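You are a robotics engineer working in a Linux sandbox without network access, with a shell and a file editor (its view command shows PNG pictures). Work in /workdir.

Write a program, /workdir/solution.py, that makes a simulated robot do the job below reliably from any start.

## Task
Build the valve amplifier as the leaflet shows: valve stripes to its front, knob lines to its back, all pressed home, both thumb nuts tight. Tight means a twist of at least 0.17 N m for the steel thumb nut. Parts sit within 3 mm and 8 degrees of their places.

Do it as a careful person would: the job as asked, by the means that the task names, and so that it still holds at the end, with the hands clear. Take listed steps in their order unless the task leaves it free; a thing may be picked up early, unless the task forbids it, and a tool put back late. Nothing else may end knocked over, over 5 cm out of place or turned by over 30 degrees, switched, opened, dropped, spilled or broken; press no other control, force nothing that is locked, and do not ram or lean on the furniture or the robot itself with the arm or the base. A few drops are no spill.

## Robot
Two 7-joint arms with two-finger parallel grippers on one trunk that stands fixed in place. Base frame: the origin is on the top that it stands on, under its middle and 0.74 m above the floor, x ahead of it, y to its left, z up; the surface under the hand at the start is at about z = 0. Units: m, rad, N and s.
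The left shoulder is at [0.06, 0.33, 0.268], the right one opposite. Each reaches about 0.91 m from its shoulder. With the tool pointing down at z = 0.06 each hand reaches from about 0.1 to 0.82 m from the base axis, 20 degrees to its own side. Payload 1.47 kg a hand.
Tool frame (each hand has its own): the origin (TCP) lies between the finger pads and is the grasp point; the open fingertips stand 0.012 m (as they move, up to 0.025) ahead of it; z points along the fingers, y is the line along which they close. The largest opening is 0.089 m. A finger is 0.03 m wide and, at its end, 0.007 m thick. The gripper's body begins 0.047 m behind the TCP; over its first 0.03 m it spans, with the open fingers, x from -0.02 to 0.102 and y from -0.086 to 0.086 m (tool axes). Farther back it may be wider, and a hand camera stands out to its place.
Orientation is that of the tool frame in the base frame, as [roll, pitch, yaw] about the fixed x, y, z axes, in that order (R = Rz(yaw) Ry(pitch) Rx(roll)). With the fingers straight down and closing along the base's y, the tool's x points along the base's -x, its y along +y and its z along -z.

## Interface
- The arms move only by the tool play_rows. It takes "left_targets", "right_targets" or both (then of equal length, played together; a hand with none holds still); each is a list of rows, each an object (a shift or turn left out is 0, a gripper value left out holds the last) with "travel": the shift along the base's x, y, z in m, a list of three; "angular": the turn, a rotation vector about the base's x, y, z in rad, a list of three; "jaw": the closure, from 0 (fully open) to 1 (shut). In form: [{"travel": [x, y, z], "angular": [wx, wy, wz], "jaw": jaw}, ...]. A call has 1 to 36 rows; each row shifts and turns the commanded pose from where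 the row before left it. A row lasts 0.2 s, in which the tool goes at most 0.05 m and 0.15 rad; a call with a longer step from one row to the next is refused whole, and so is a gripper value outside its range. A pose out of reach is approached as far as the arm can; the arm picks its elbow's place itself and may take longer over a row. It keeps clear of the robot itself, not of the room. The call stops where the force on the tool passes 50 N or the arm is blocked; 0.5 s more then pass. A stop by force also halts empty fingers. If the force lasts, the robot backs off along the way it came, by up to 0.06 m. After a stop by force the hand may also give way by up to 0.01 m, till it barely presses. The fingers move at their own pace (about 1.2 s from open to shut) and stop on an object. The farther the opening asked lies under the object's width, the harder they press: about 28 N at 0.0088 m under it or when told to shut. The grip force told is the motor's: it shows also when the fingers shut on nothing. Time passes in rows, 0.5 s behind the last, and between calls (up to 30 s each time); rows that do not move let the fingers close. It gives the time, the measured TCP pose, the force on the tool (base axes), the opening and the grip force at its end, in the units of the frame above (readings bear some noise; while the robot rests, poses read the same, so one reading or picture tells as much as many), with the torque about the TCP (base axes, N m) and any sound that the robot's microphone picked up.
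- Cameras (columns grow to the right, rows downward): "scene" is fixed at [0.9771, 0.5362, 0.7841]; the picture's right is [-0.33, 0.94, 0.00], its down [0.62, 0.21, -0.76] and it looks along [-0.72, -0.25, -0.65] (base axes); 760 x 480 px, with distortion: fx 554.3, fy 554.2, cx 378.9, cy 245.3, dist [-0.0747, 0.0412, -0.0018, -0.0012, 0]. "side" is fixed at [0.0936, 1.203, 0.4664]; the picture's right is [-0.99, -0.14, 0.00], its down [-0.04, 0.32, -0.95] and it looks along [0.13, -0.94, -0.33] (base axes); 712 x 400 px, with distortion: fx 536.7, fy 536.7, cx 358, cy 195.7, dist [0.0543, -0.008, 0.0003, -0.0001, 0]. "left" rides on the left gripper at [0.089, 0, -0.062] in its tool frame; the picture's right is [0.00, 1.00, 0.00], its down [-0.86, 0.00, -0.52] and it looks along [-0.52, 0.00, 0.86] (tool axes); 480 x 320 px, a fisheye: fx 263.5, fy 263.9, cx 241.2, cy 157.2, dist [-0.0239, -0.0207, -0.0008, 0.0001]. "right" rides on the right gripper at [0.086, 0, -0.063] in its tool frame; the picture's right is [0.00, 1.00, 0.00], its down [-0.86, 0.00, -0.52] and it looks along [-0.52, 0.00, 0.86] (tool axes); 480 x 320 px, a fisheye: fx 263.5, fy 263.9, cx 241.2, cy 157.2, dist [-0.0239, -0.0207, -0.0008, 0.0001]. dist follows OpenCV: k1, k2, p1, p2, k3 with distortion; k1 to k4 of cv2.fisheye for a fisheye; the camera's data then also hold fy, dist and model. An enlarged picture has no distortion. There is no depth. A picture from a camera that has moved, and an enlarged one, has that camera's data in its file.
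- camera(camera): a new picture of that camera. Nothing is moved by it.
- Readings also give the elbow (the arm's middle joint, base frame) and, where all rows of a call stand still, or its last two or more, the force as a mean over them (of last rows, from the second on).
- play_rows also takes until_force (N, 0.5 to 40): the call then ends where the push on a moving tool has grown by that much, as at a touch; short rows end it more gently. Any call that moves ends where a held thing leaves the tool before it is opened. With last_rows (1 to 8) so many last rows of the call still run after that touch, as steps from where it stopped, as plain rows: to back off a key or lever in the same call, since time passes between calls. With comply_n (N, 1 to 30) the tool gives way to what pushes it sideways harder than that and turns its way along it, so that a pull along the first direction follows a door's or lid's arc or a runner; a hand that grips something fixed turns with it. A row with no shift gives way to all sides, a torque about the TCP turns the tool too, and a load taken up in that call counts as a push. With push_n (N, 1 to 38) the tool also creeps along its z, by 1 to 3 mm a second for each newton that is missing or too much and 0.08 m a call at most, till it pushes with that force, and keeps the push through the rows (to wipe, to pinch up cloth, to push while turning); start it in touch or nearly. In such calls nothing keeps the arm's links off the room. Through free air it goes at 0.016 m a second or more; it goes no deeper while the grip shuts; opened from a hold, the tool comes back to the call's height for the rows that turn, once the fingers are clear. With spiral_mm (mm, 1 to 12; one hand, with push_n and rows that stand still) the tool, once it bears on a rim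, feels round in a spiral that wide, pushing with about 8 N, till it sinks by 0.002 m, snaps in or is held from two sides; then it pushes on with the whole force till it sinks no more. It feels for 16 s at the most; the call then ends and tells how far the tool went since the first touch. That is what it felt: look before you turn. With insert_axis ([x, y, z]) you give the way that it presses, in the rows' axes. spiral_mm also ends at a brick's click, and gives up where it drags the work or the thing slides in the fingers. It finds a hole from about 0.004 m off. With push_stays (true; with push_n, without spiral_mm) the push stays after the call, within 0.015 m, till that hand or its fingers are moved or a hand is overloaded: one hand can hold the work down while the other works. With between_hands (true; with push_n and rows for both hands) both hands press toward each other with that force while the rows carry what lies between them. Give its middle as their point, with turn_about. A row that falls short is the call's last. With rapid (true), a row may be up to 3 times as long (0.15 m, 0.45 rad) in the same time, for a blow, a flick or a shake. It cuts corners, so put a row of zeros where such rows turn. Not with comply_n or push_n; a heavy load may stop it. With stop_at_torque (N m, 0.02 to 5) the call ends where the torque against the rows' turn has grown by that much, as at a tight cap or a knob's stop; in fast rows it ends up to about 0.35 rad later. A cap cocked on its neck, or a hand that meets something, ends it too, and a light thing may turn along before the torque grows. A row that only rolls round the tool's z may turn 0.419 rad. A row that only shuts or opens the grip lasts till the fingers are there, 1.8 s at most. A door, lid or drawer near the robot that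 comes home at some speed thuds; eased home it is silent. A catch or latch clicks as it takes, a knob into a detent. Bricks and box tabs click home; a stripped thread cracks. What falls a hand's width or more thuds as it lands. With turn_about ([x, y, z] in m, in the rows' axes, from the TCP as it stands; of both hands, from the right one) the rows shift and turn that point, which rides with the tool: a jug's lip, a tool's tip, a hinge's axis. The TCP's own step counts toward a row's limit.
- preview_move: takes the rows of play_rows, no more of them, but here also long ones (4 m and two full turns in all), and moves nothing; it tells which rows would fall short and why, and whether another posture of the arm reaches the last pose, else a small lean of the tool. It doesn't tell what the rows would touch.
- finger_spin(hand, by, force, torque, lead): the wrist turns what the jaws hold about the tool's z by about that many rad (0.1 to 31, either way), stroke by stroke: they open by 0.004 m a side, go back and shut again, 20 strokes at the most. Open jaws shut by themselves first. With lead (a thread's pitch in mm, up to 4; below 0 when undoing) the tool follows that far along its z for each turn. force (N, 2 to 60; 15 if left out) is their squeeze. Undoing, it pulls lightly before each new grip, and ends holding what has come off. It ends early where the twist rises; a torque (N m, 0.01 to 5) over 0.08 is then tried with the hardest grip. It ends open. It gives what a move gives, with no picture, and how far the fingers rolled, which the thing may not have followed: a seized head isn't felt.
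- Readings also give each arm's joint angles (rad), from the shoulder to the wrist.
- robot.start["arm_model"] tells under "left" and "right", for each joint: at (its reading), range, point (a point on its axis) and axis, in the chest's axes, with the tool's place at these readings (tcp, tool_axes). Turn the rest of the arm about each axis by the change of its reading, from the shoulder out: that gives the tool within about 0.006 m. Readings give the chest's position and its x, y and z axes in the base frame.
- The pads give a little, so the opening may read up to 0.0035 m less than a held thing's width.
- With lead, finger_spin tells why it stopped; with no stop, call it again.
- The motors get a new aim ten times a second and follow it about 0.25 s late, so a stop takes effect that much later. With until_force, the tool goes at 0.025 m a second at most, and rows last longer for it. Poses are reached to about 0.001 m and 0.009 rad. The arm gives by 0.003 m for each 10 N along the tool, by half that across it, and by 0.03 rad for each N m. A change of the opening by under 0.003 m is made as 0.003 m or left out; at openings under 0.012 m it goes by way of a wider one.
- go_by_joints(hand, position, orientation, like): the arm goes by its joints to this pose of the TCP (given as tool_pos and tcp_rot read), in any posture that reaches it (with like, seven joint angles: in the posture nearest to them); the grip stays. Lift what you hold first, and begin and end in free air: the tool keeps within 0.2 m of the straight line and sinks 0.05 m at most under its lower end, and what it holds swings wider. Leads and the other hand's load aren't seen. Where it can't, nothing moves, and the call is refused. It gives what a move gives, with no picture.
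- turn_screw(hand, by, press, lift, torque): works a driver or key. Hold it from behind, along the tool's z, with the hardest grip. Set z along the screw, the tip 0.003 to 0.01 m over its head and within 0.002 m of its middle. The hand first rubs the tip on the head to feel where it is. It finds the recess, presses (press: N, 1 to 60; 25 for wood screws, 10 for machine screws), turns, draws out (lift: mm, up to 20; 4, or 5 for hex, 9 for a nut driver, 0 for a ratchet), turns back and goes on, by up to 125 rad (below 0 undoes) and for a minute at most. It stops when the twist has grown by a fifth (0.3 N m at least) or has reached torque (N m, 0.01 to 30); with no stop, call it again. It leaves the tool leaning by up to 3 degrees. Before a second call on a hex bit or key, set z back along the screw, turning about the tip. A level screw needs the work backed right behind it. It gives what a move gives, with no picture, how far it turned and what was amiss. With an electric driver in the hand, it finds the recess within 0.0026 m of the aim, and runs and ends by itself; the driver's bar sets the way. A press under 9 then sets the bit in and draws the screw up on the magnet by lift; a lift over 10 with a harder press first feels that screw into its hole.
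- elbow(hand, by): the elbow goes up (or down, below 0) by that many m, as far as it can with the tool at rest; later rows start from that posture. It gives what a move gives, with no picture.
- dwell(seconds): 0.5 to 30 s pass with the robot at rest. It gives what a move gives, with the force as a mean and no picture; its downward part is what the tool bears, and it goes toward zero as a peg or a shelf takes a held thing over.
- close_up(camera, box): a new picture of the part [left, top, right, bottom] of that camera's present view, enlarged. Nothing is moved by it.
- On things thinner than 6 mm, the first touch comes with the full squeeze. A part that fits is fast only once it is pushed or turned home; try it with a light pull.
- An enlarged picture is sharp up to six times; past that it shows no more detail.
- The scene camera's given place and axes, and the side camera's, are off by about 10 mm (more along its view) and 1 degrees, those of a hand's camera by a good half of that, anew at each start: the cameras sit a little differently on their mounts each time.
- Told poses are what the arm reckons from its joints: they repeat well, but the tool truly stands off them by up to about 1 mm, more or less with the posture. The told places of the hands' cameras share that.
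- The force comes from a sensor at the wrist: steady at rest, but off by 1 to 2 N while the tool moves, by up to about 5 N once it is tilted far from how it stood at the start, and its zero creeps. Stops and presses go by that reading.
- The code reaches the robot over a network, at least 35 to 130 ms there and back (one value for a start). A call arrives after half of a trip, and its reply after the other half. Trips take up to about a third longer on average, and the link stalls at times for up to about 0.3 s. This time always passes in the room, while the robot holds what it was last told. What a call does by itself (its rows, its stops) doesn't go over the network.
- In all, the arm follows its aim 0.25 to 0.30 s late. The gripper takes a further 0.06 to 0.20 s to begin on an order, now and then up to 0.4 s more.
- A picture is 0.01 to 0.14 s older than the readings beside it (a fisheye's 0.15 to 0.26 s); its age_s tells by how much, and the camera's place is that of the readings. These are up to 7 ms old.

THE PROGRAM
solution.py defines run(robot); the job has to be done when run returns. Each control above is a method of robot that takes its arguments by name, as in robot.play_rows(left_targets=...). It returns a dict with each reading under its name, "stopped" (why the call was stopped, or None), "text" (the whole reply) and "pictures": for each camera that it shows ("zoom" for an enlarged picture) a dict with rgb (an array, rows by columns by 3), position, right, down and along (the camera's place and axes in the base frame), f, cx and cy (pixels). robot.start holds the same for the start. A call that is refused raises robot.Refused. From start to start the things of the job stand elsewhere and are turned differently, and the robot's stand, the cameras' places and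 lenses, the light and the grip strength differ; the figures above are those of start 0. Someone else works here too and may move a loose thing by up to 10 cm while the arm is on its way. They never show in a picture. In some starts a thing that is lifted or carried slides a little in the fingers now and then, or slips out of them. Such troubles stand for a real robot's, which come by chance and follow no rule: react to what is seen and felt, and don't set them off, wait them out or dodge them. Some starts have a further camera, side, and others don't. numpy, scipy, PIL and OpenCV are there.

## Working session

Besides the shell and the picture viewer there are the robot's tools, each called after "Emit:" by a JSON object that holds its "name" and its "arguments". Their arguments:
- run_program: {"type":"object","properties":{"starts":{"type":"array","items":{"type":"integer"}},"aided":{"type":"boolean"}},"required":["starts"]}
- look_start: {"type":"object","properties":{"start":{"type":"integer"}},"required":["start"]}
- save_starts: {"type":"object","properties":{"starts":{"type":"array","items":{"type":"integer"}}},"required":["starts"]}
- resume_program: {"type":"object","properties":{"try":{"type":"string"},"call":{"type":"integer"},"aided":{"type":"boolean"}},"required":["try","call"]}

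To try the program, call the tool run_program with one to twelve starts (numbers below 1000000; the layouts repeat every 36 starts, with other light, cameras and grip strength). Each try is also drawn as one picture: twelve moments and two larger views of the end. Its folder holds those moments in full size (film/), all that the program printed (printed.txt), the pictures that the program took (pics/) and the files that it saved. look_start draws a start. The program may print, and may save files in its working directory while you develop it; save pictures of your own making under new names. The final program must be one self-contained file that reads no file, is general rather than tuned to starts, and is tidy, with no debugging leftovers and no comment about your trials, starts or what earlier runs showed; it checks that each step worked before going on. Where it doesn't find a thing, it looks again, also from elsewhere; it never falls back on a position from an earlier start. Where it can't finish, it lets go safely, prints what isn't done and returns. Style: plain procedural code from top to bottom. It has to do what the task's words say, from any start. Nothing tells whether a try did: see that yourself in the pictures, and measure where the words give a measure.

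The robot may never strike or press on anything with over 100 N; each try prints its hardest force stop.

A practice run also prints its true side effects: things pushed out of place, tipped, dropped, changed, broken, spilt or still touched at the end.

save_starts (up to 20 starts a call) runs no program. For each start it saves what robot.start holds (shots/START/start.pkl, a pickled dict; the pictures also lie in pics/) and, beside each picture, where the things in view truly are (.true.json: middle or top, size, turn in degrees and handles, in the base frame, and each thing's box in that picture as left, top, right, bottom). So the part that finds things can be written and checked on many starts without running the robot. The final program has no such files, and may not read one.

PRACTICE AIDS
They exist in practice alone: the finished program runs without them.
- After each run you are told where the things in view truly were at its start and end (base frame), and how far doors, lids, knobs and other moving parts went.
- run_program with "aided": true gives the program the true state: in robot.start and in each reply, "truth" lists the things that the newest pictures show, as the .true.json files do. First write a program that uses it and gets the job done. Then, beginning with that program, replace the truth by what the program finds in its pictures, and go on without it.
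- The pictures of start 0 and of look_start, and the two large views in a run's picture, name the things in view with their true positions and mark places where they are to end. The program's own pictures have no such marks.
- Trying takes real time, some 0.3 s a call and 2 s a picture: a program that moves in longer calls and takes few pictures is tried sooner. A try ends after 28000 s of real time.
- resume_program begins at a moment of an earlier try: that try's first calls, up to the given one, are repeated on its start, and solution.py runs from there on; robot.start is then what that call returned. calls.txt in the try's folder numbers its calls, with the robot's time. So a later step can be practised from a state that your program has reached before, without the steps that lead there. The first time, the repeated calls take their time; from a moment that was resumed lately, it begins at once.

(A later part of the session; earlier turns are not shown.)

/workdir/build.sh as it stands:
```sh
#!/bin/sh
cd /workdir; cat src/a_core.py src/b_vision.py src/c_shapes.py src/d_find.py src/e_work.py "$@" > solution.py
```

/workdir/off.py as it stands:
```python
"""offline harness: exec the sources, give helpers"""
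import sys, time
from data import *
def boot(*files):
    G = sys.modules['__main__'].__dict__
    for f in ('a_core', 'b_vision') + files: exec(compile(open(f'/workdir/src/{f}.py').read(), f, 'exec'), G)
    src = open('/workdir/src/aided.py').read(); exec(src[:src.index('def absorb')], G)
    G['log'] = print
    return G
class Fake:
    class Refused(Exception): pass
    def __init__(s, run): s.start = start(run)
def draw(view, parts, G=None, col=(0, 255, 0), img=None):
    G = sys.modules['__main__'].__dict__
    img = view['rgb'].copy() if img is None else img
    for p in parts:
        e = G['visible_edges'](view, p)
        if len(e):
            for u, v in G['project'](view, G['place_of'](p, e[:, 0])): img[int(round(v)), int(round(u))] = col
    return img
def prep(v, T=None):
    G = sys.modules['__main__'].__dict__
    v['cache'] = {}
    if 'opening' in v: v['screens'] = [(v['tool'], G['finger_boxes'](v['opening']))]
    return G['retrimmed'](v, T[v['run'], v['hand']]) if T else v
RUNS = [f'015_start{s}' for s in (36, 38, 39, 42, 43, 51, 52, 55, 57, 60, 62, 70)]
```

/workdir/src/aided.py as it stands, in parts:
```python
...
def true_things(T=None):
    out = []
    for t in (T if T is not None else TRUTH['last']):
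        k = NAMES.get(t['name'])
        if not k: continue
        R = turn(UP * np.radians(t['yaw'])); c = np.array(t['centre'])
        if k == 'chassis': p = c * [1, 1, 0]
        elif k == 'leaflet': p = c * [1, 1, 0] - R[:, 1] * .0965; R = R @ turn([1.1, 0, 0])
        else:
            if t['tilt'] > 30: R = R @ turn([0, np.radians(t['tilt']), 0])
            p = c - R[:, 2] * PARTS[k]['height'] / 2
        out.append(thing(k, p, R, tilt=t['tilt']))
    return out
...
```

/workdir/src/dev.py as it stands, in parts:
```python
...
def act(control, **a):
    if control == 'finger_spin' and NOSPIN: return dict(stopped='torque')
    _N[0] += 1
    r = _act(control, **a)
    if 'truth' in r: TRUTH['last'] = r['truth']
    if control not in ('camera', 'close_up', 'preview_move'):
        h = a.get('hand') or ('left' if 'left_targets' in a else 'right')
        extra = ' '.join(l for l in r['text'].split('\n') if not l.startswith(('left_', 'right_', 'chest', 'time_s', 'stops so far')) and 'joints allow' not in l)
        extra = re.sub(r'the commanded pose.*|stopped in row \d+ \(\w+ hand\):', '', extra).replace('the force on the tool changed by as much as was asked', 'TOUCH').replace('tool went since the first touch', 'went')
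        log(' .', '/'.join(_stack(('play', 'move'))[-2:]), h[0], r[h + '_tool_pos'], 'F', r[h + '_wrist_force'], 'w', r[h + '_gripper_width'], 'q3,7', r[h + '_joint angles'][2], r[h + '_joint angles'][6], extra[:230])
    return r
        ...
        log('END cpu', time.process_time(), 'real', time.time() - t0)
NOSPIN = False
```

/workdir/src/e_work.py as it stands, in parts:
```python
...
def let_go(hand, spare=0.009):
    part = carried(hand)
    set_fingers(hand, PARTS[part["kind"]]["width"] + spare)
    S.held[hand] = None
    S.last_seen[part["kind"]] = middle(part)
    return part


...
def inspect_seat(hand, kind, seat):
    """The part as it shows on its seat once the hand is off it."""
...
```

View /workdir/shots/16/pics/000_scene.png

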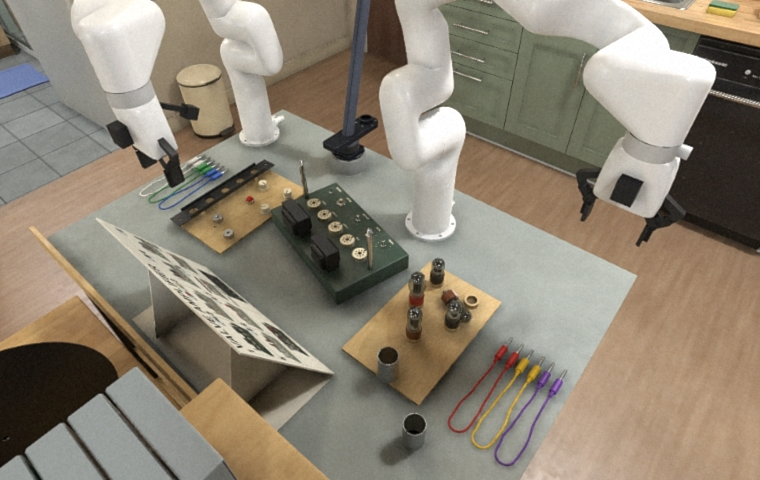

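```bash
cd /workdir && sed -i "s/R = R @ turn(\[0, np.radians(t\['tilt'\]), 0\])/R = R @ turn([-np.radians(t['tilt']), 0, 0])/" src/aided.py && python3 - <<'E'
import cv2
a=cv2.imread('shots/24/pics/000_scene.png');b=cv2.imread('shots/16/pics/000_scene.png');c=cv2.imread('shots/19/pics/000_scene.png')
import numpy as np
cv2.imwrite('v/a.png',np.hstack([cv2.resize(x[220:440,330:590],None,fx=2,fy=2,interpolation=cv2.INTER_CUBIC) for x in (a,b,c)]))
E
timeout 550 python3 mock.py 16 24 5 7 10 17 21 34 35 2>&1 | sed 's/   IK fail.*//' | tr -s '\n' | tr '\n' ' ' | sed 's/==/\n==/g' | cut -c1-900
```

```text
== 16 l:knob -12/-0.12  -> -41 c2.3 |  l:knob 87/-0.12  -> -4 c2.1 |  l:knob 149/-0.12 -> 13 c1.8 | l:cap 41/0.00 -> 41 c1.8 |  l:short 96/0.00 -> 101 c1.3 | l:short 47/0.00 -> 124 c0.0 | l:shield -74/0.00 -> -79 c1.8 | l:shield -63/0.00 -> -66 c1.8 | l:tall 65/0.00 -> 127 c0.0 |    HOLD 0.2 1.2s l:tall 22/-0.60 PUT [0.36 0.5  0.01] -92/0.99 0.3s l:tall 74/0.00 -> 148 c0.3 | l:fat 106/0.00 -> 137 c0.0 | l:guard 63/0.00 -> 107 c0.0 | l:nut 76/0.00 -> 72 c2.3 | l:nut -47/0.00 -> -47 c2.3 |   cpu 9 sim 400 
== 24 l:knob 26/-0.12  -> 16 c2.3 |  l:knob 86/-0.12 -> 13 c1.9 | l:knob -89/0.00  -> 27 c1.5 |  l:cap 40/0.00 -> 41 c1.8 |  l:short 96/0.00 -> 114 c1.3 | l:short 17/0.00 -> 107 c0.0 | l:shield -110/0.00 -> -106 c1.8 | l:shield -90/0.00 -> -93 c1.8 | l:tall 66/0.00 -> 138 c0.0 |    HOLD 100.0 1.1s second tall valve: the hand cannot get round the tall as it lies   HOLD 100.0 1.1s second tall valve: the hand cannot get round the tall as it lies   HOLD 100.0 1.1s second tall valve: the hand cannot get round the tall as it lies   HOLD 100.0 1.1s second tall valve: the hand cannot get round the tall as it lies   HOLD 100.0 1.1s second tall valve: the hand cannot get round the tall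 as it lies   HOLD 100.0 1.1s second tall valve: the hand cannot get round the tall as it lies   HOLD 100.0 1.1s second tall valve: the hand cannot get round the tall as it lies   HOLD 100.0 1.1s second tall valve: t
== 5 r:knob -89/0.00 -> -92 c1.4 |  r:knob 56/0.00 -> -7 c1.4 |  r:knob 98/0.00 -> 119 c1.4 | r:cap 133/0.00 -> 131 c1.8 | l:short -25/0.00 -> -21 c0.2 | l:short -145/0.00 -> -58 c0.0 | l:shield -53/0.00 -> -51 c1.8 |    HOLD 0.0 2.5s l:shield 120/-0.48 PUT [0.6  0.37 0.  ] 56/1.09 0.7s l:shield 55/0.00 -> 2 c1.8 | l:tall -114/0.00 -> -45 c0.0 |  l:tall -103/0.00 -> -52 c0.0 | l:fat -53/0.00 -> -40 c1.0 | r:guard 16/0.00 -> 55 c0.0 | r:nut 44/0.00 -> 41 c2.3 | r:nut 72/0.00 -> 77 c2.3 |   cpu 13 sim 401 
== 7 l:knob -13/-0.12  -> -9 c2.4 |  l:knob 7/0.00  -> -54 c2.0 |  l:knob -10/0.00 -> -13 c1.4 | l:cap 71/0.00 -> 68 c1.8 |  l:short 96/0.00 -> 126 c1.3 | l:short 17/0.00 -> 117 c0.0 | l:shield 114/0.00 -> 116 c1.8 |    HOLD 0.2 2.2s l:shield 146/-0.60 PUT [ 0.29 -0.03  0.01] 118/0.97 0.6s l:shield 103/0.00 -> 97 c1.8 | l:tall 65/0.00 -> 147 c0.2 | l:tall -144/0.00 -> -55 c0.0 | l:fat 106/0.00 -> 151 c0.5 | l:guard 63/0.00 -> 127 c0.0 | l:nut 95/0.00 -> 95 c2.3 | l:nut -30/0.00 -> -35 c2.3 |   cpu 10 sim 390 
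== 10 l:knob -29/0.00  -> -35 c1.9 |  l:knob 80/0.00  -> 10 c1.5 |  l:knob -108/0.00 -> -57 c1.4 | l:cap -55/0.00 -> -54 c1.8 | l:short 104/0.00 -> 114 c1.3 | l:short 22/0.00 -> 106 c0.0 | l:shield -104/0.00 -> -106 c1.8 |    HOLD 100.0 2.0s second shield: the hand cannot get round the shield as it lies   HOLD 100.0 2.0s second shield: the hand cannot get round the shield as it lies   HOLD 100.0 2.0s second shield: the hand cannot get round the shield as it lies   HOLD 100.0 2.0s second shield: the hand cannot get round the shield as it lies   HOLD 100.0 2.0s second shield: the hand cannot get round the shield as it lies   HOLD 100.0 2.0s second shield: the hand cannot get round the shield as it lies   HOLD 100.0 2.0s second shield: the hand cannot get round the shield as it lies   HOLD 100.0 2.0s second shield: the hand cannot get round the shield as it lies   HOLD 100.0 2.0s second shi
== 17 l:knob 16/-0.12 -> -5 c2.0 | l:knob 36/-0.12  -> -47 c2.1 |  l:knob -59/0.00  -> -2 c1.7 |  l:cap -80/0.00 -> -76 c1.8 |  l:short 98/0.00 -> 107 c1.3 | l:short 18/0.00 -> 99 c0.0 | l:shield -91/0.00 -> -93 c1.8 |    HOLD 0.0 2.2s l:shield -134/-0.48 PUT [ 0.3  -0.03  0.01] 117/0.99 0.6s l:shield 114/0.00 -> 119 c1.8 | l:tall 67/0.00 -> 131 c0.0 | l:tall 77/0.00 -> 151 c0.4 | l:fat 108/0.00 -> 139 c0.0 | l:guard 62/0.00 -> 111 c0.0 | l:nut 75/0.00 -> 77 c2.3 | l:nut -41/0.00 -> -45 c2.3 |   cpu 11 sim 392 
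== 21 l:knob 26/-0.12 -> 6 c1.8 | l:knob 96/0.00  -> 12 c2.0 |  l:knob 49/0.00  -> 26 c1.5 |  l:cap 40/0.00 -> 42 c1.8 |  l:short 96/0.00 -> 107 c1.3 | l:short 17/0.00 -> 99 c0.0 |    HOLD 0.0 1.8s l:shield 43/-0.60 PUT [ 0.3  -0.03  0.01] 118/0.97 0.5s l:shield 115/0.00 -> 97 c1.8 |    HOLD 1.3 2.4s l:shield -1/-0.34 PUT [ 0.3  -0.09  0.01] -101/1.23 0.6s l:shield -101/0.00 -> -101 c1.8 | l:tall 65/0.00 -> 130 c0.0 | l:tall 76/0.00 -> 150 c0.4 | l:fat 106/0.00 -> 138 c0.0 | l:guard -118/0.00 -> -70 c0.0 | l:nut 75/0.00 -> 78 c2.3 | l:nut 129/0.00 -> 134 c2.3 |   cpu 13 sim 429 
== 34 l:knob 26/-0.12  -> 21 c3.3 |  l:knob -79/-0.12  -> 20 c2.4 |  l:knob 39/0.00  -> 34 c1.9 |  l:cap -120/0.00 -> -124 c1.8 |  l:short 98/0.00 -> 118 c1.5 | l:short 17/0.00 -> 112 c0.0 | l:shield 97/0.00 -> 98 c1.9 |    HOLD 0.0 2.1s l:shield 91/-0.60 PUT [ 0.3  -0.03  0.01] 118/0.97 0.6s l:shield 115/0.00 -> 132 c1.8 | l:tall 66/0.00 -> 143 c0.1 | l:tall 66/0.00 -> 152 c0.5 | l:fat 108/0.00 -> 150 c0.4 | l:guard -118/0.00 -> -57 c0.0 | l:nut 91/0.00 -> 86 c2.5 | l:nut -41/0.00 -> -36 c2.3 |   cpu 10 sim 404 
== 35 l:knob -14/-0.12  -> -12 c3.0 |  l:knob 27/-0.12  -> -25 c2.1 |  l:knob -71/0.00  -> -73 c1.5 |  l:cap -60/0.00 -> -62 c1.8 |  l:short 96/0.00 -> 123 c1.4 | l:short 17/0.00 -> 116 c0.0 | l:shield -82/0.00 -> -87 c1.9 |    HOLD 0.0 1.9s l:shield 37/-0.60 PUT [ 0.3  -0.03  0.01] 118/0.97 0.5s l:shield 128/0.00 -> 136 c1.8 | l:tall 65/0.00 -> 147 c0.2 | l:tall -144/0.00 -> -55 c0.0 | l:fat -104/0.00 -> -59 c1.0 | l:guard 62/0.00 -> 127 c0.0 | l:nut -85/0.00 -> -89 c2.5 | l:nut -31/0.00 -> -34 c2.3 |   cpu 10 sim 396 
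```

View /workdir/v/a.png

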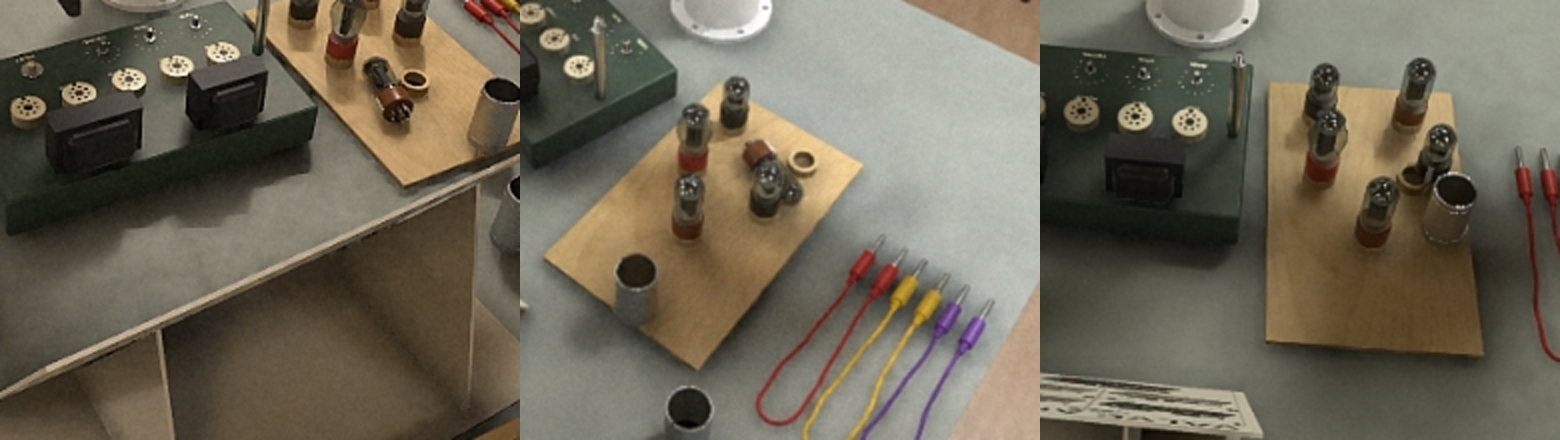

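```bash
cd /workdir && python3 - <<'E'
s=open('src/dev.py').read()
s=s.replace("    if control == 'finger_spin' and NOSPIN: return dict(stopped='torque')\n","")
s=s.replace("NOSPIN = False\n","""def _nospin(hand, seat):
    let_go(hand); inspect_seat(hand, 'nut', seat)
""")
open('src/dev.py','w').write(s)
open('src/nospin.py','w').write("tighten = _nospin\n")
E
./build.sh src/dev.py src/nospin.py && python3 -c "import solution" && rm -f log.txt pics.pkl
```

```text
(no output)
```

Emit:
{"name": "run_program", "arguments": {"starts": [72,74,75,77,78,88], "aided": true}}

```text
start 72: the program ran to its end; ended at 624 s after 364 calls; force stops 0; side effects: none; picture: runs/017_start72/film.png
truly, at the start (base frame, m): amplifier chassis middle [0.275, 0.218, 0.085], turned -88.0 degrees; valve shield middle [0.424, 0.598, 0.042], turned -110.0 degrees; valve shield middle [0.427, 0.25, 0.033], turned 56.0 degrees; valve guard middle [0.32, -0.165, 0.031], turned 0.0 degrees; short valve middle [0.209, 0.458, 0.047], turned -64.0 degrees; short valve middle [0.282, 0.549, 0.047], turned -119.0 degrees; tall valve middle [0.207, 0.548, 0.055], turned -79.0 degrees; tall valve middle [0.353, 0.506, 0.055], turned -104.0 degrees; fat valve middle [0.284, 0.459, 0.058], turned -54.0 degrees; cream knob middle [0.22, -0.03, 0.018], turned -60.0 degrees; cream knob middle [0.22, -0.09, 0.018], turned -110.0 degrees; cream knob middle [0.3, -0.03, 0.018], turned -130.0 degrees; red lamp cap middle [0.3, -0.09, 0.018], turned -90.0 degrees; steel thumb nut middle [0.42, -0.03, 0.018], turned -90.0 degrees; steel thumb nut middle [0.42, -0.09, 0.018], turned -90.0 degrees; amplifier leaflet middle [0.603, 0.205, 0.133], turned -94.0 degrees
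truly, at the end (base frame, m): amplifier chassis middle [0.275, 0.218, 0.085], turned -88.0 degrees; valve shield middle [0.273, 0.271, 0.085], turned -158.0 degrees; valve shield middle [0.27, 0.323, 0.085], turned 119.0 degrees; valve guard middle [0.275, 0.218, 0.161], turned 93.0 degrees; short valve middle [0.27, 0.322, 0.09], turned -88.0 degrees; short valve middle [0.273, 0.27, 0.09], turned -87.0 degrees; tall valve middle [0.277, 0.166, 0.098], turned -89.0 degrees; tall valve middle [0.275, 0.218, 0.098], turned -89.0 degrees; fat valve middle [0.279, 0.114, 0.101], turned -87.0 degrees; cream knob middle [0.211, 0.268, 0.064], turned -89.0 degrees; cream knob middle [0.213, 0.215, 0.064], turned -84.0 degrees; cream knob middle [0.208, 0.32, 0.064], turned -88.0 degrees; red lamp cap middle [0.216, 0.138, 0.064], turned -78.0 degrees; steel thumb nut middle [0.269, 0.363, 0.172], turned -39.0 degrees; steel thumb nut middle [0.281, 0.073, 0.172], turned -88.0 degrees; yellow synth plug middle [0.27, 0.727, 0.007], turned -90.0 degrees
624s The amplifier is built.

start 74: the program ran to its end; ended at 703 s after 404 calls; force stops 0; side effects: none; picture: runs/017_start74/film.png
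truly, at the start (base frame, m): amplifier chassis middle [0.304, 0.204, 0.085], turned -91.0 degrees; valve shield middle [0.511, 0.518, 0.019], turned 89.0 degrees; valve shield middle [0.444, 0.326, 0.033], turned -165.0 degrees; valve guard middle [0.315, -0.152, 0.031], turned 2.0 degrees; short valve middle [0.215, 0.455, 0.047], turned -65.0 degrees; short valve middle [0.29, 0.545, 0.047], turned -120.0 degrees; tall valve middle [0.215, 0.545, 0.055], turned -80.0 degrees; tall valve middle [0.36, 0.5, 0.055], turned -105.0 degrees; fat valve middle [0.29, 0.455, 0.058], turned -55.0 degrees; cream knob middle [0.21, -0.021, 0.018], turned -58.0 degrees; cream knob middle [0.208, -0.099, 0.018], turned -152.0 degrees; cream knob middle [0.29, -0.018, 0.018], turned -128.0 degrees; red lamp cap middle [0.292, -0.078, 0.018], turned -88.0 degrees; steel thumb nut middle [0.41, -0.014, 0.018], turned -88.0 degrees; steel thumb nut middle [0.412, -0.074, 0.018], turned -88.0 degrees; amplifier leaflet middle [0.59, 0.21, 0.133], turned -88.0 degrees
truly, at the end (base frame, m): amplifier chassis middle [0.304, 0.204, 0.085], turned -91.0 degrees; valve shield middle [0.304, 0.257, 0.085], turned -16.0 degrees; valve shield middle [0.305, 0.309, 0.085], turned -126.0 degrees; valve guard middle [0.304, 0.203, 0.161], turned 90.0 degrees; short valve middle [0.305, 0.308, 0.09], turned -91.0 degrees; short valve middle [0.304, 0.256, 0.09], turned -89.0 degrees; tall valve middle [0.303, 0.152, 0.098], turned -92.0 degrees; tall valve middle [0.304, 0.204, 0.098], turned -92.0 degrees; fat valve middle [0.303, 0.1, 0.101], turned -89.0 degrees; cream knob middle [0.242, 0.257, 0.064], turned -88.0 degrees; cream knob middle [0.242, 0.204, 0.064], turned -89.0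 degrees; cream knob middle [0.243, 0.31, 0.064], turned -92.0 degrees; red lamp cap middle [0.241, 0.127, 0.064], turned -83.0 degrees; steel thumb nut middle [0.305, 0.349, 0.172], turned -41.0 degrees; steel thumb nut middle [0.303, 0.059, 0.172], turned -88.0 degrees; yellow synth plug middle [0.27, 0.726, 0.007], turned -90.0 degrees
561s fat valve: the mark on the fat does not show
702s The amplifier is built.

start 75: the program ran to its end; ended at 675 s after 322 calls; force stops 0; side effects: va valve3 is still touched; picture: runs/017_start75/film.png
truly, at the start (base frame, m): amplifier chassis middle [0.314, 0.19, 0.085], turned -81.0 degrees; valve shield middle [0.462, 0.575, 0.042], turned -76.0 degrees; valve shield middle [0.439, 0.427, 0.042], turned -114.0 degrees; valve guard middle [0.37, -0.165, 0.031], turned 0.0 degrees; short valve middle [0.265, 0.455, 0.047], turned -65.0 degrees; short valve middle [0.34, 0.545, 0.047], turned -120.0 degrees; tall valve middle [0.265, 0.545, 0.055], turned -80.0 degrees; tall valve middle [0.41, 0.5, 0.055], turned -105.0 degrees; fat valve middle [0.34, 0.455, 0.058], turned -55.0 degrees; cream knob middle [0.27, -0.03, 0.018], turned -60.0 degrees; cream knob middle [0.252, -0.11, 0.018], turned 14.0 degrees; cream knob middle [0.35, -0.03, 0.018], turned -130.0 degrees; red lamp cap middle [0.35, -0.09, 0.018], turned -90.0 degrees; steel thumb nut middle [0.47, -0.03, 0.018], turned -90.0 degrees; steel thumb nut middle [0.47, -0.09, 0.018], turned -90.0 degrees; valve board middle [0.37, 0.5, 0.011], turned -90.0 degrees
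truly, at the end (base frame, m): amplifier chassis middle [0.314, 0.19, 0.085], turned -81.0 degrees; valve shield middle [0.462, 0.575, 0.042], turned -76.0 degrees; valve shield middle [0.439, 0.427, 0.042], turned -114.0 degrees; valve guard middle [0.37, -0.165, 0.031], turned 0.0 degrees; short valve middle [0.298, 0.293, 0.09], turned -82.0 degrees; short valve middle [0.34, 0.545, 0.047], turned -120.0 degrees; tall valve middle [0.265, 0.545, 0.055], turned -80.0 degrees; tall valve middle [0.107, 0.722, 0.283], turned -106.0 degrees; fat valve middle [0.34, 0.455, 0.058], turned -55.0 degrees; cream knob middle [0.244, 0.232, 0.064], turned -83.0 degrees; cream knob middle [0.252, 0.18, 0.064], turned -83.0 degrees; cream knob middle [0.236, 0.284, 0.064], turned -80.0 degrees; red lamp cap middle [0.264, 0.104, 0.064], turned -84.0 degrees; steel thumb nut middle [0.47, -0.03, 0.018], turned -90.0 degrees; steel thumb nut middle [0.47, -0.09, 0.018], turned -90.0 degrees; yellow synth plug middle [0.32, 0.727, 0.007], turned -90.0 degrees
360s second short valve: the mark on the short does not show
387s second short valve: the mark on the short does not show
418s second short valve: the mark on the short does not show
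445s second short valve: the mark on the short does not show
473s second short valve: the mark on the short does not show
504s second short valve: the mark on the short does not show
593s second short valve: the part does not go down onto its seat
602s second short valve: the left hand fell short
668s second short valve: the part does not go down onto its seat
671s Stopped: the second short valve would not go on
675s Not done: second short valve, first shield, second shield, first tall valve, second tall valve, fat valve, valve guard, left thumb

start 77: the program ran to its end; ended at 650 s after 318 calls; force stops 0; side effects: none; picture: runs/017_start77/film.png
truly, at the start (base frame, m): amplifier chassis middle [0.331, -0.06, 0.085], turned -80.0 degrees; valve shield middle [0.458, 0.129, 0.02], turned -175.0 degrees; valve shield middle [0.602, 0.374, 0.033], turned 12.0 degrees; valve guard middle [0.367, -0.414, 0.031], turned 1.0 degrees; short valve middle [0.261, 0.22, 0.047], turned -64.0 degrees; short valve middle [0.334, 0.312, 0.047], turned -119.0 degrees; tall valve middle [0.259, 0.31, 0.055], turned -79.0 degrees; tall valve middle [0.405, 0.268, 0.055], turned -104.0 degrees; fat valve middle [0.336, 0.222, 0.058], turned -54.0 degrees; cream knob middle [0.278, -0.293, 0.018], turned -64.0 degrees; cream knob middle [0.283, -0.344, 0.018], turned -156.0 degrees; cream knob middle [0.345, -0.28, 0.018], turned -129.0 degrees; red lamp cap middle [0.346, -0.34, 0.018], turned -89.0 degrees; steel thumb nut middle [0.465, -0.277, 0.018], turned -89.0 degrees; steel thumb nut middle [0.466, -0.337, 0.018], turned -89.0 degrees; blue synth lead middle [0.436, -0.518, 0.002]
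truly, at the end (base frame, m): amplifier chassis middle [0.331, -0.06, 0.085], turned -80.0 degrees; valve shield middle [0.458, 0.129, 0.02], turned -175.0 degrees; valve shield middle [0.602, 0.374, 0.033], turned 12.0 degrees; valve guard middle [0.367, -0.414, 0.031], turned 1.0 degrees; short valve middle [0.261, 0.22, 0.047], turned -64.0 degrees; short valve middle [0.334, 0.312, 0.047], turned -119.0 degrees; tall valve middle [0.259, 0.31, 0.055], turned -79.0 degrees; tall valve middle [0.405, 0.268, 0.055], turned -104.0 degrees; fat valve middle [0.336, 0.222, 0.058], turned -54.0 degrees; cream knob middle [0.261, -0.019, 0.064], turned -80.0 degrees; cream knob middle [0.27, -0.071, 0.064], turned -82.0 degrees; cream knob middle [0.252, 0.033, 0.064], turned -83.0 degrees; red lamp cap middle [0.283, -0.147, 0.064], turned -46.0 degrees; steel thumb nut middle [0.465, -0.277, 0.018], turned -89.0 degrees; steel thumb nut middle [0.466, -0.337, 0.018], turned -89.0 degrees; white synth plug middle [0.32, -0.623, 0.007], turned -90.0 degrees
339s first short valve: the mark on the short does not show
373s first short valve: the mark on the short does not show
406s first short valve: the mark on the short does not show
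439s first short valve: the mark on the short does not show
472s first short valve: the mark on the short does not show
508s first short valve: the mark on the short does not show
540s first short valve: the mark on the short does not show
573s first short valve: the mark on the short does not show
606s first short valve: the mark on the short does not show
642s first short valve: the mark on the short does not show
645s Stopped: the first short valve would not go on
650s Not done: first short valve, second short valve, first shield, second shield, first tall valve, second tall valve, fat valve, valv

start 78: the program ran to its end; ended at 238 s after 133 calls; force stops 0; side effects: none; picture: runs/017_start78/film.png
truly, at the start (base frame, m): amplifier chassis middle [0.292, 0.198, 0.085], turned -107.0 degrees; valve shield middle [0.348, 0.624, 0.033], turned -177.0 degrees; valve shield middle [0.492, 0.515, 0.033], turned -46.0 degrees; valve guard middle [0.32, -0.165, 0.031], turned 0.0 degrees; short valve middle [0.215, 0.455, 0.047], turned -65.0 degrees; short valve middle [0.29, 0.545, 0.047], turned -120.0 degrees; tall valve middle [0.215, 0.545, 0.055], turned -80.0 degrees; tall valve middle [0.36, 0.5, 0.055], turned -105.0 degrees; fat valve middle [0.29, 0.455, 0.058], turned -55.0 degrees; cream knob middle [0.206, -0.033, 0.018], turned 67.0 degrees; cream knob middle [0.22, -0.09, 0.018], turned -110.0 degrees; cream knob middle [0.3, -0.03, 0.018], turned -130.0 degrees; red lamp cap middle [0.3, -0.09, 0.018], turned -90.0 degrees; steel thumb nut middle [0.42, -0.03, 0.018], turned -90.0 degrees; steel thumb nut middle [0.42, -0.09, 0.018], turned -90.0 degrees; knob board middle [0.32, -0.105, 0.013], turned -90.0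 degrees
truly, at the end (base frame, m): amplifier chassis middle [0.292, 0.198, 0.085], turned -107.0 degrees; valve shield middle [0.348, 0.624, 0.033], turned -177.0 degrees; valve shield middle [0.492, 0.515, 0.033], turned -46.0 degrees; valve guard middle [0.32, -0.165, 0.031], turned 0.0 degrees; short valve middle [0.215, 0.455, 0.047], turned -65.0 degrees; short valve middle [0.29, 0.545, 0.047], turned -120.0 degrees; tall valve middle [0.215, 0.545, 0.055], turned -80.0 degrees; tall valve middle [0.36, 0.5, 0.055], turned -105.0 degrees; fat valve middle [0.29, 0.455, 0.058], turned -55.0 degrees; cream knob middle [0.249, 0.266, 0.064], turned -109.0 degrees; cream knob middle [0.24, -0.122, 0.018], turned -108.0 degrees; cream knob middle [0.265, 0.317, 0.064], turned -107.0 degrees; red lamp cap middle [0.3, -0.09, 0.018], turned -90.0 degrees; steel thumb nut middle [0.42, -0.03, 0.018], turned -90.0 degrees; steel thumb nut middle [0.42, -0.09, 0.018], turned -90.0 degrees; yellow synth plug middle [0.27, 0.726, 0.007], turned -90.0 degrees
192s VOLUME knob: the fingers missed the knob
210s VOLUME knob: the hand cannot get round the knob as it lies
214s VOLUME knob: the hand cannot get round the knob as it lies
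217s VOLUME knob: the hand cannot get round the knob as it lies
219s VOLUME knob: the hand cannot get round the knob as it lies
222s VOLUME knob: the hand cannot get round the knob as it lies
224s VOLUME knob: the hand cannot get round the knob as it lies
227s VOLUME knob: the hand cannot get round the knob as it lies
229s VOLUME knob: the hand cannot get round the knob as it lies
232s VOLUME knob: the hand cannot get round the knob as it lies
234s Stopped: the VOLUME knob would not go on
238s Not done: VOLUME knob, lamp cap, first short valve, second short valve, first shield, second shield, first tall valve, second tall

start 88: the program ran to its end; ended at 845 s after 443 calls; force stops 0; side effects: none; picture: runs/017_start88/film.png
truly, at the start (base frame, m): amplifier chassis middle [0.262, 0.2, 0.085], turned -106.0 degrees; valve shield middle [0.524, 0.623, 0.033], turned -1.0 degrees; valve shield middle [0.456, 0.513, 0.042], turned 161.0 degrees; valve guard middle [0.317, -0.159, 0.031], turned 1.0 degrees; short valve middle [0.215, 0.455, 0.047], turned -65.0 degrees; short valve middle [0.29, 0.545, 0.047], turned -120.0 degrees; tall valve middle [0.251, 0.529, 0.024], turned -20.0 degrees; tall valve middle [0.36, 0.5, 0.055], turned -105.0 degrees; fat valve middle [0.29, 0.455, 0.058], turned -55.0 degrees; cream knob middle [0.214, -0.027, 0.018], turned -59.0 degrees; cream knob middle [0.232, -0.107, 0.018], turned 1.0 degrees; cream knob middle [0.294, -0.025, 0.018], turned -129.0 degrees; red lamp cap middle [0.295, -0.085, 0.018], turned -89.0 degrees; steel thumb nut middle [0.413, -0.022, 0.018], turned -89.0 degrees; steel thumb nut middle [0.395, -0.089, 0.018], turned -88.0 degrees; knob board middle [0.315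, -0.099, 0.013], turned -89.0 degrees
truly, at the end (base frame, m): amplifier chassis middle [0.262, 0.2, 0.085], turned -106.0 degrees; valve shield middle [0.277, 0.249, 0.085], turned -58.0 degrees; valve shield middle [0.292, 0.299, 0.085], turned 125.0 degrees; valve guard middle [0.317, -0.159, 0.031], turned 1.0 degrees; short valve middle [0.291, 0.299, 0.09], turned -106.0 degrees; short valve middle [0.277, 0.25, 0.09], turned -105.0 degrees; tall valve middle [0.251, 0.529, 0.024], turned -20.0 degrees; tall valve middle [0.262, 0.2, 0.098], turned -107.0 degrees; fat valve middle [0.29, 0.455, 0.058], turned -55.0 degrees; cream knob middle [0.217, 0.267, 0.064], turned -105.0 degrees; cream knob middle [0.203, 0.216, 0.064], turned -105.0 degrees; cream knob middle [0.232, 0.318, 0.064], turned -109.0 degrees; red lamp cap middle [0.181, 0.142, 0.064], turned -83.0 degrees; steel thumb nut middle [0.413, -0.022, 0.018], turned -89.0 degrees; steel thumb nut middle [0.395, -0.089, 0.018], turned -88.0 degrees; yellow synth plug middle [0.27, 0.726, 0.007], turned -90.0 degrees
604s second tall valve: the fingers missed the tall
822s second tall valve: the hand cannot get round the tall as it lies
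826s second tall valve: the hand cannot get round the tall as it lies
828s second tall valve: the hand cannot get round the tall as it lies
830s second tall valve: the hand cannot get round the tall as it lies
832s second tall valve: the hand cannot get round the tall as it lies
834s second tall valve: the hand cannot get round the tall as it lies
836s second tall valve: the hand cannot get round the tall as it lies
838s second tall valve: the hand cannot get round the tall as it lies
840s second tall valve: the hand cannot get round the tall as it lies
842s Stopped: the second tall valve would not go on
845s Not done: second tall valve, fat valve, valve guard, left thumb nut, right thumb nut
```

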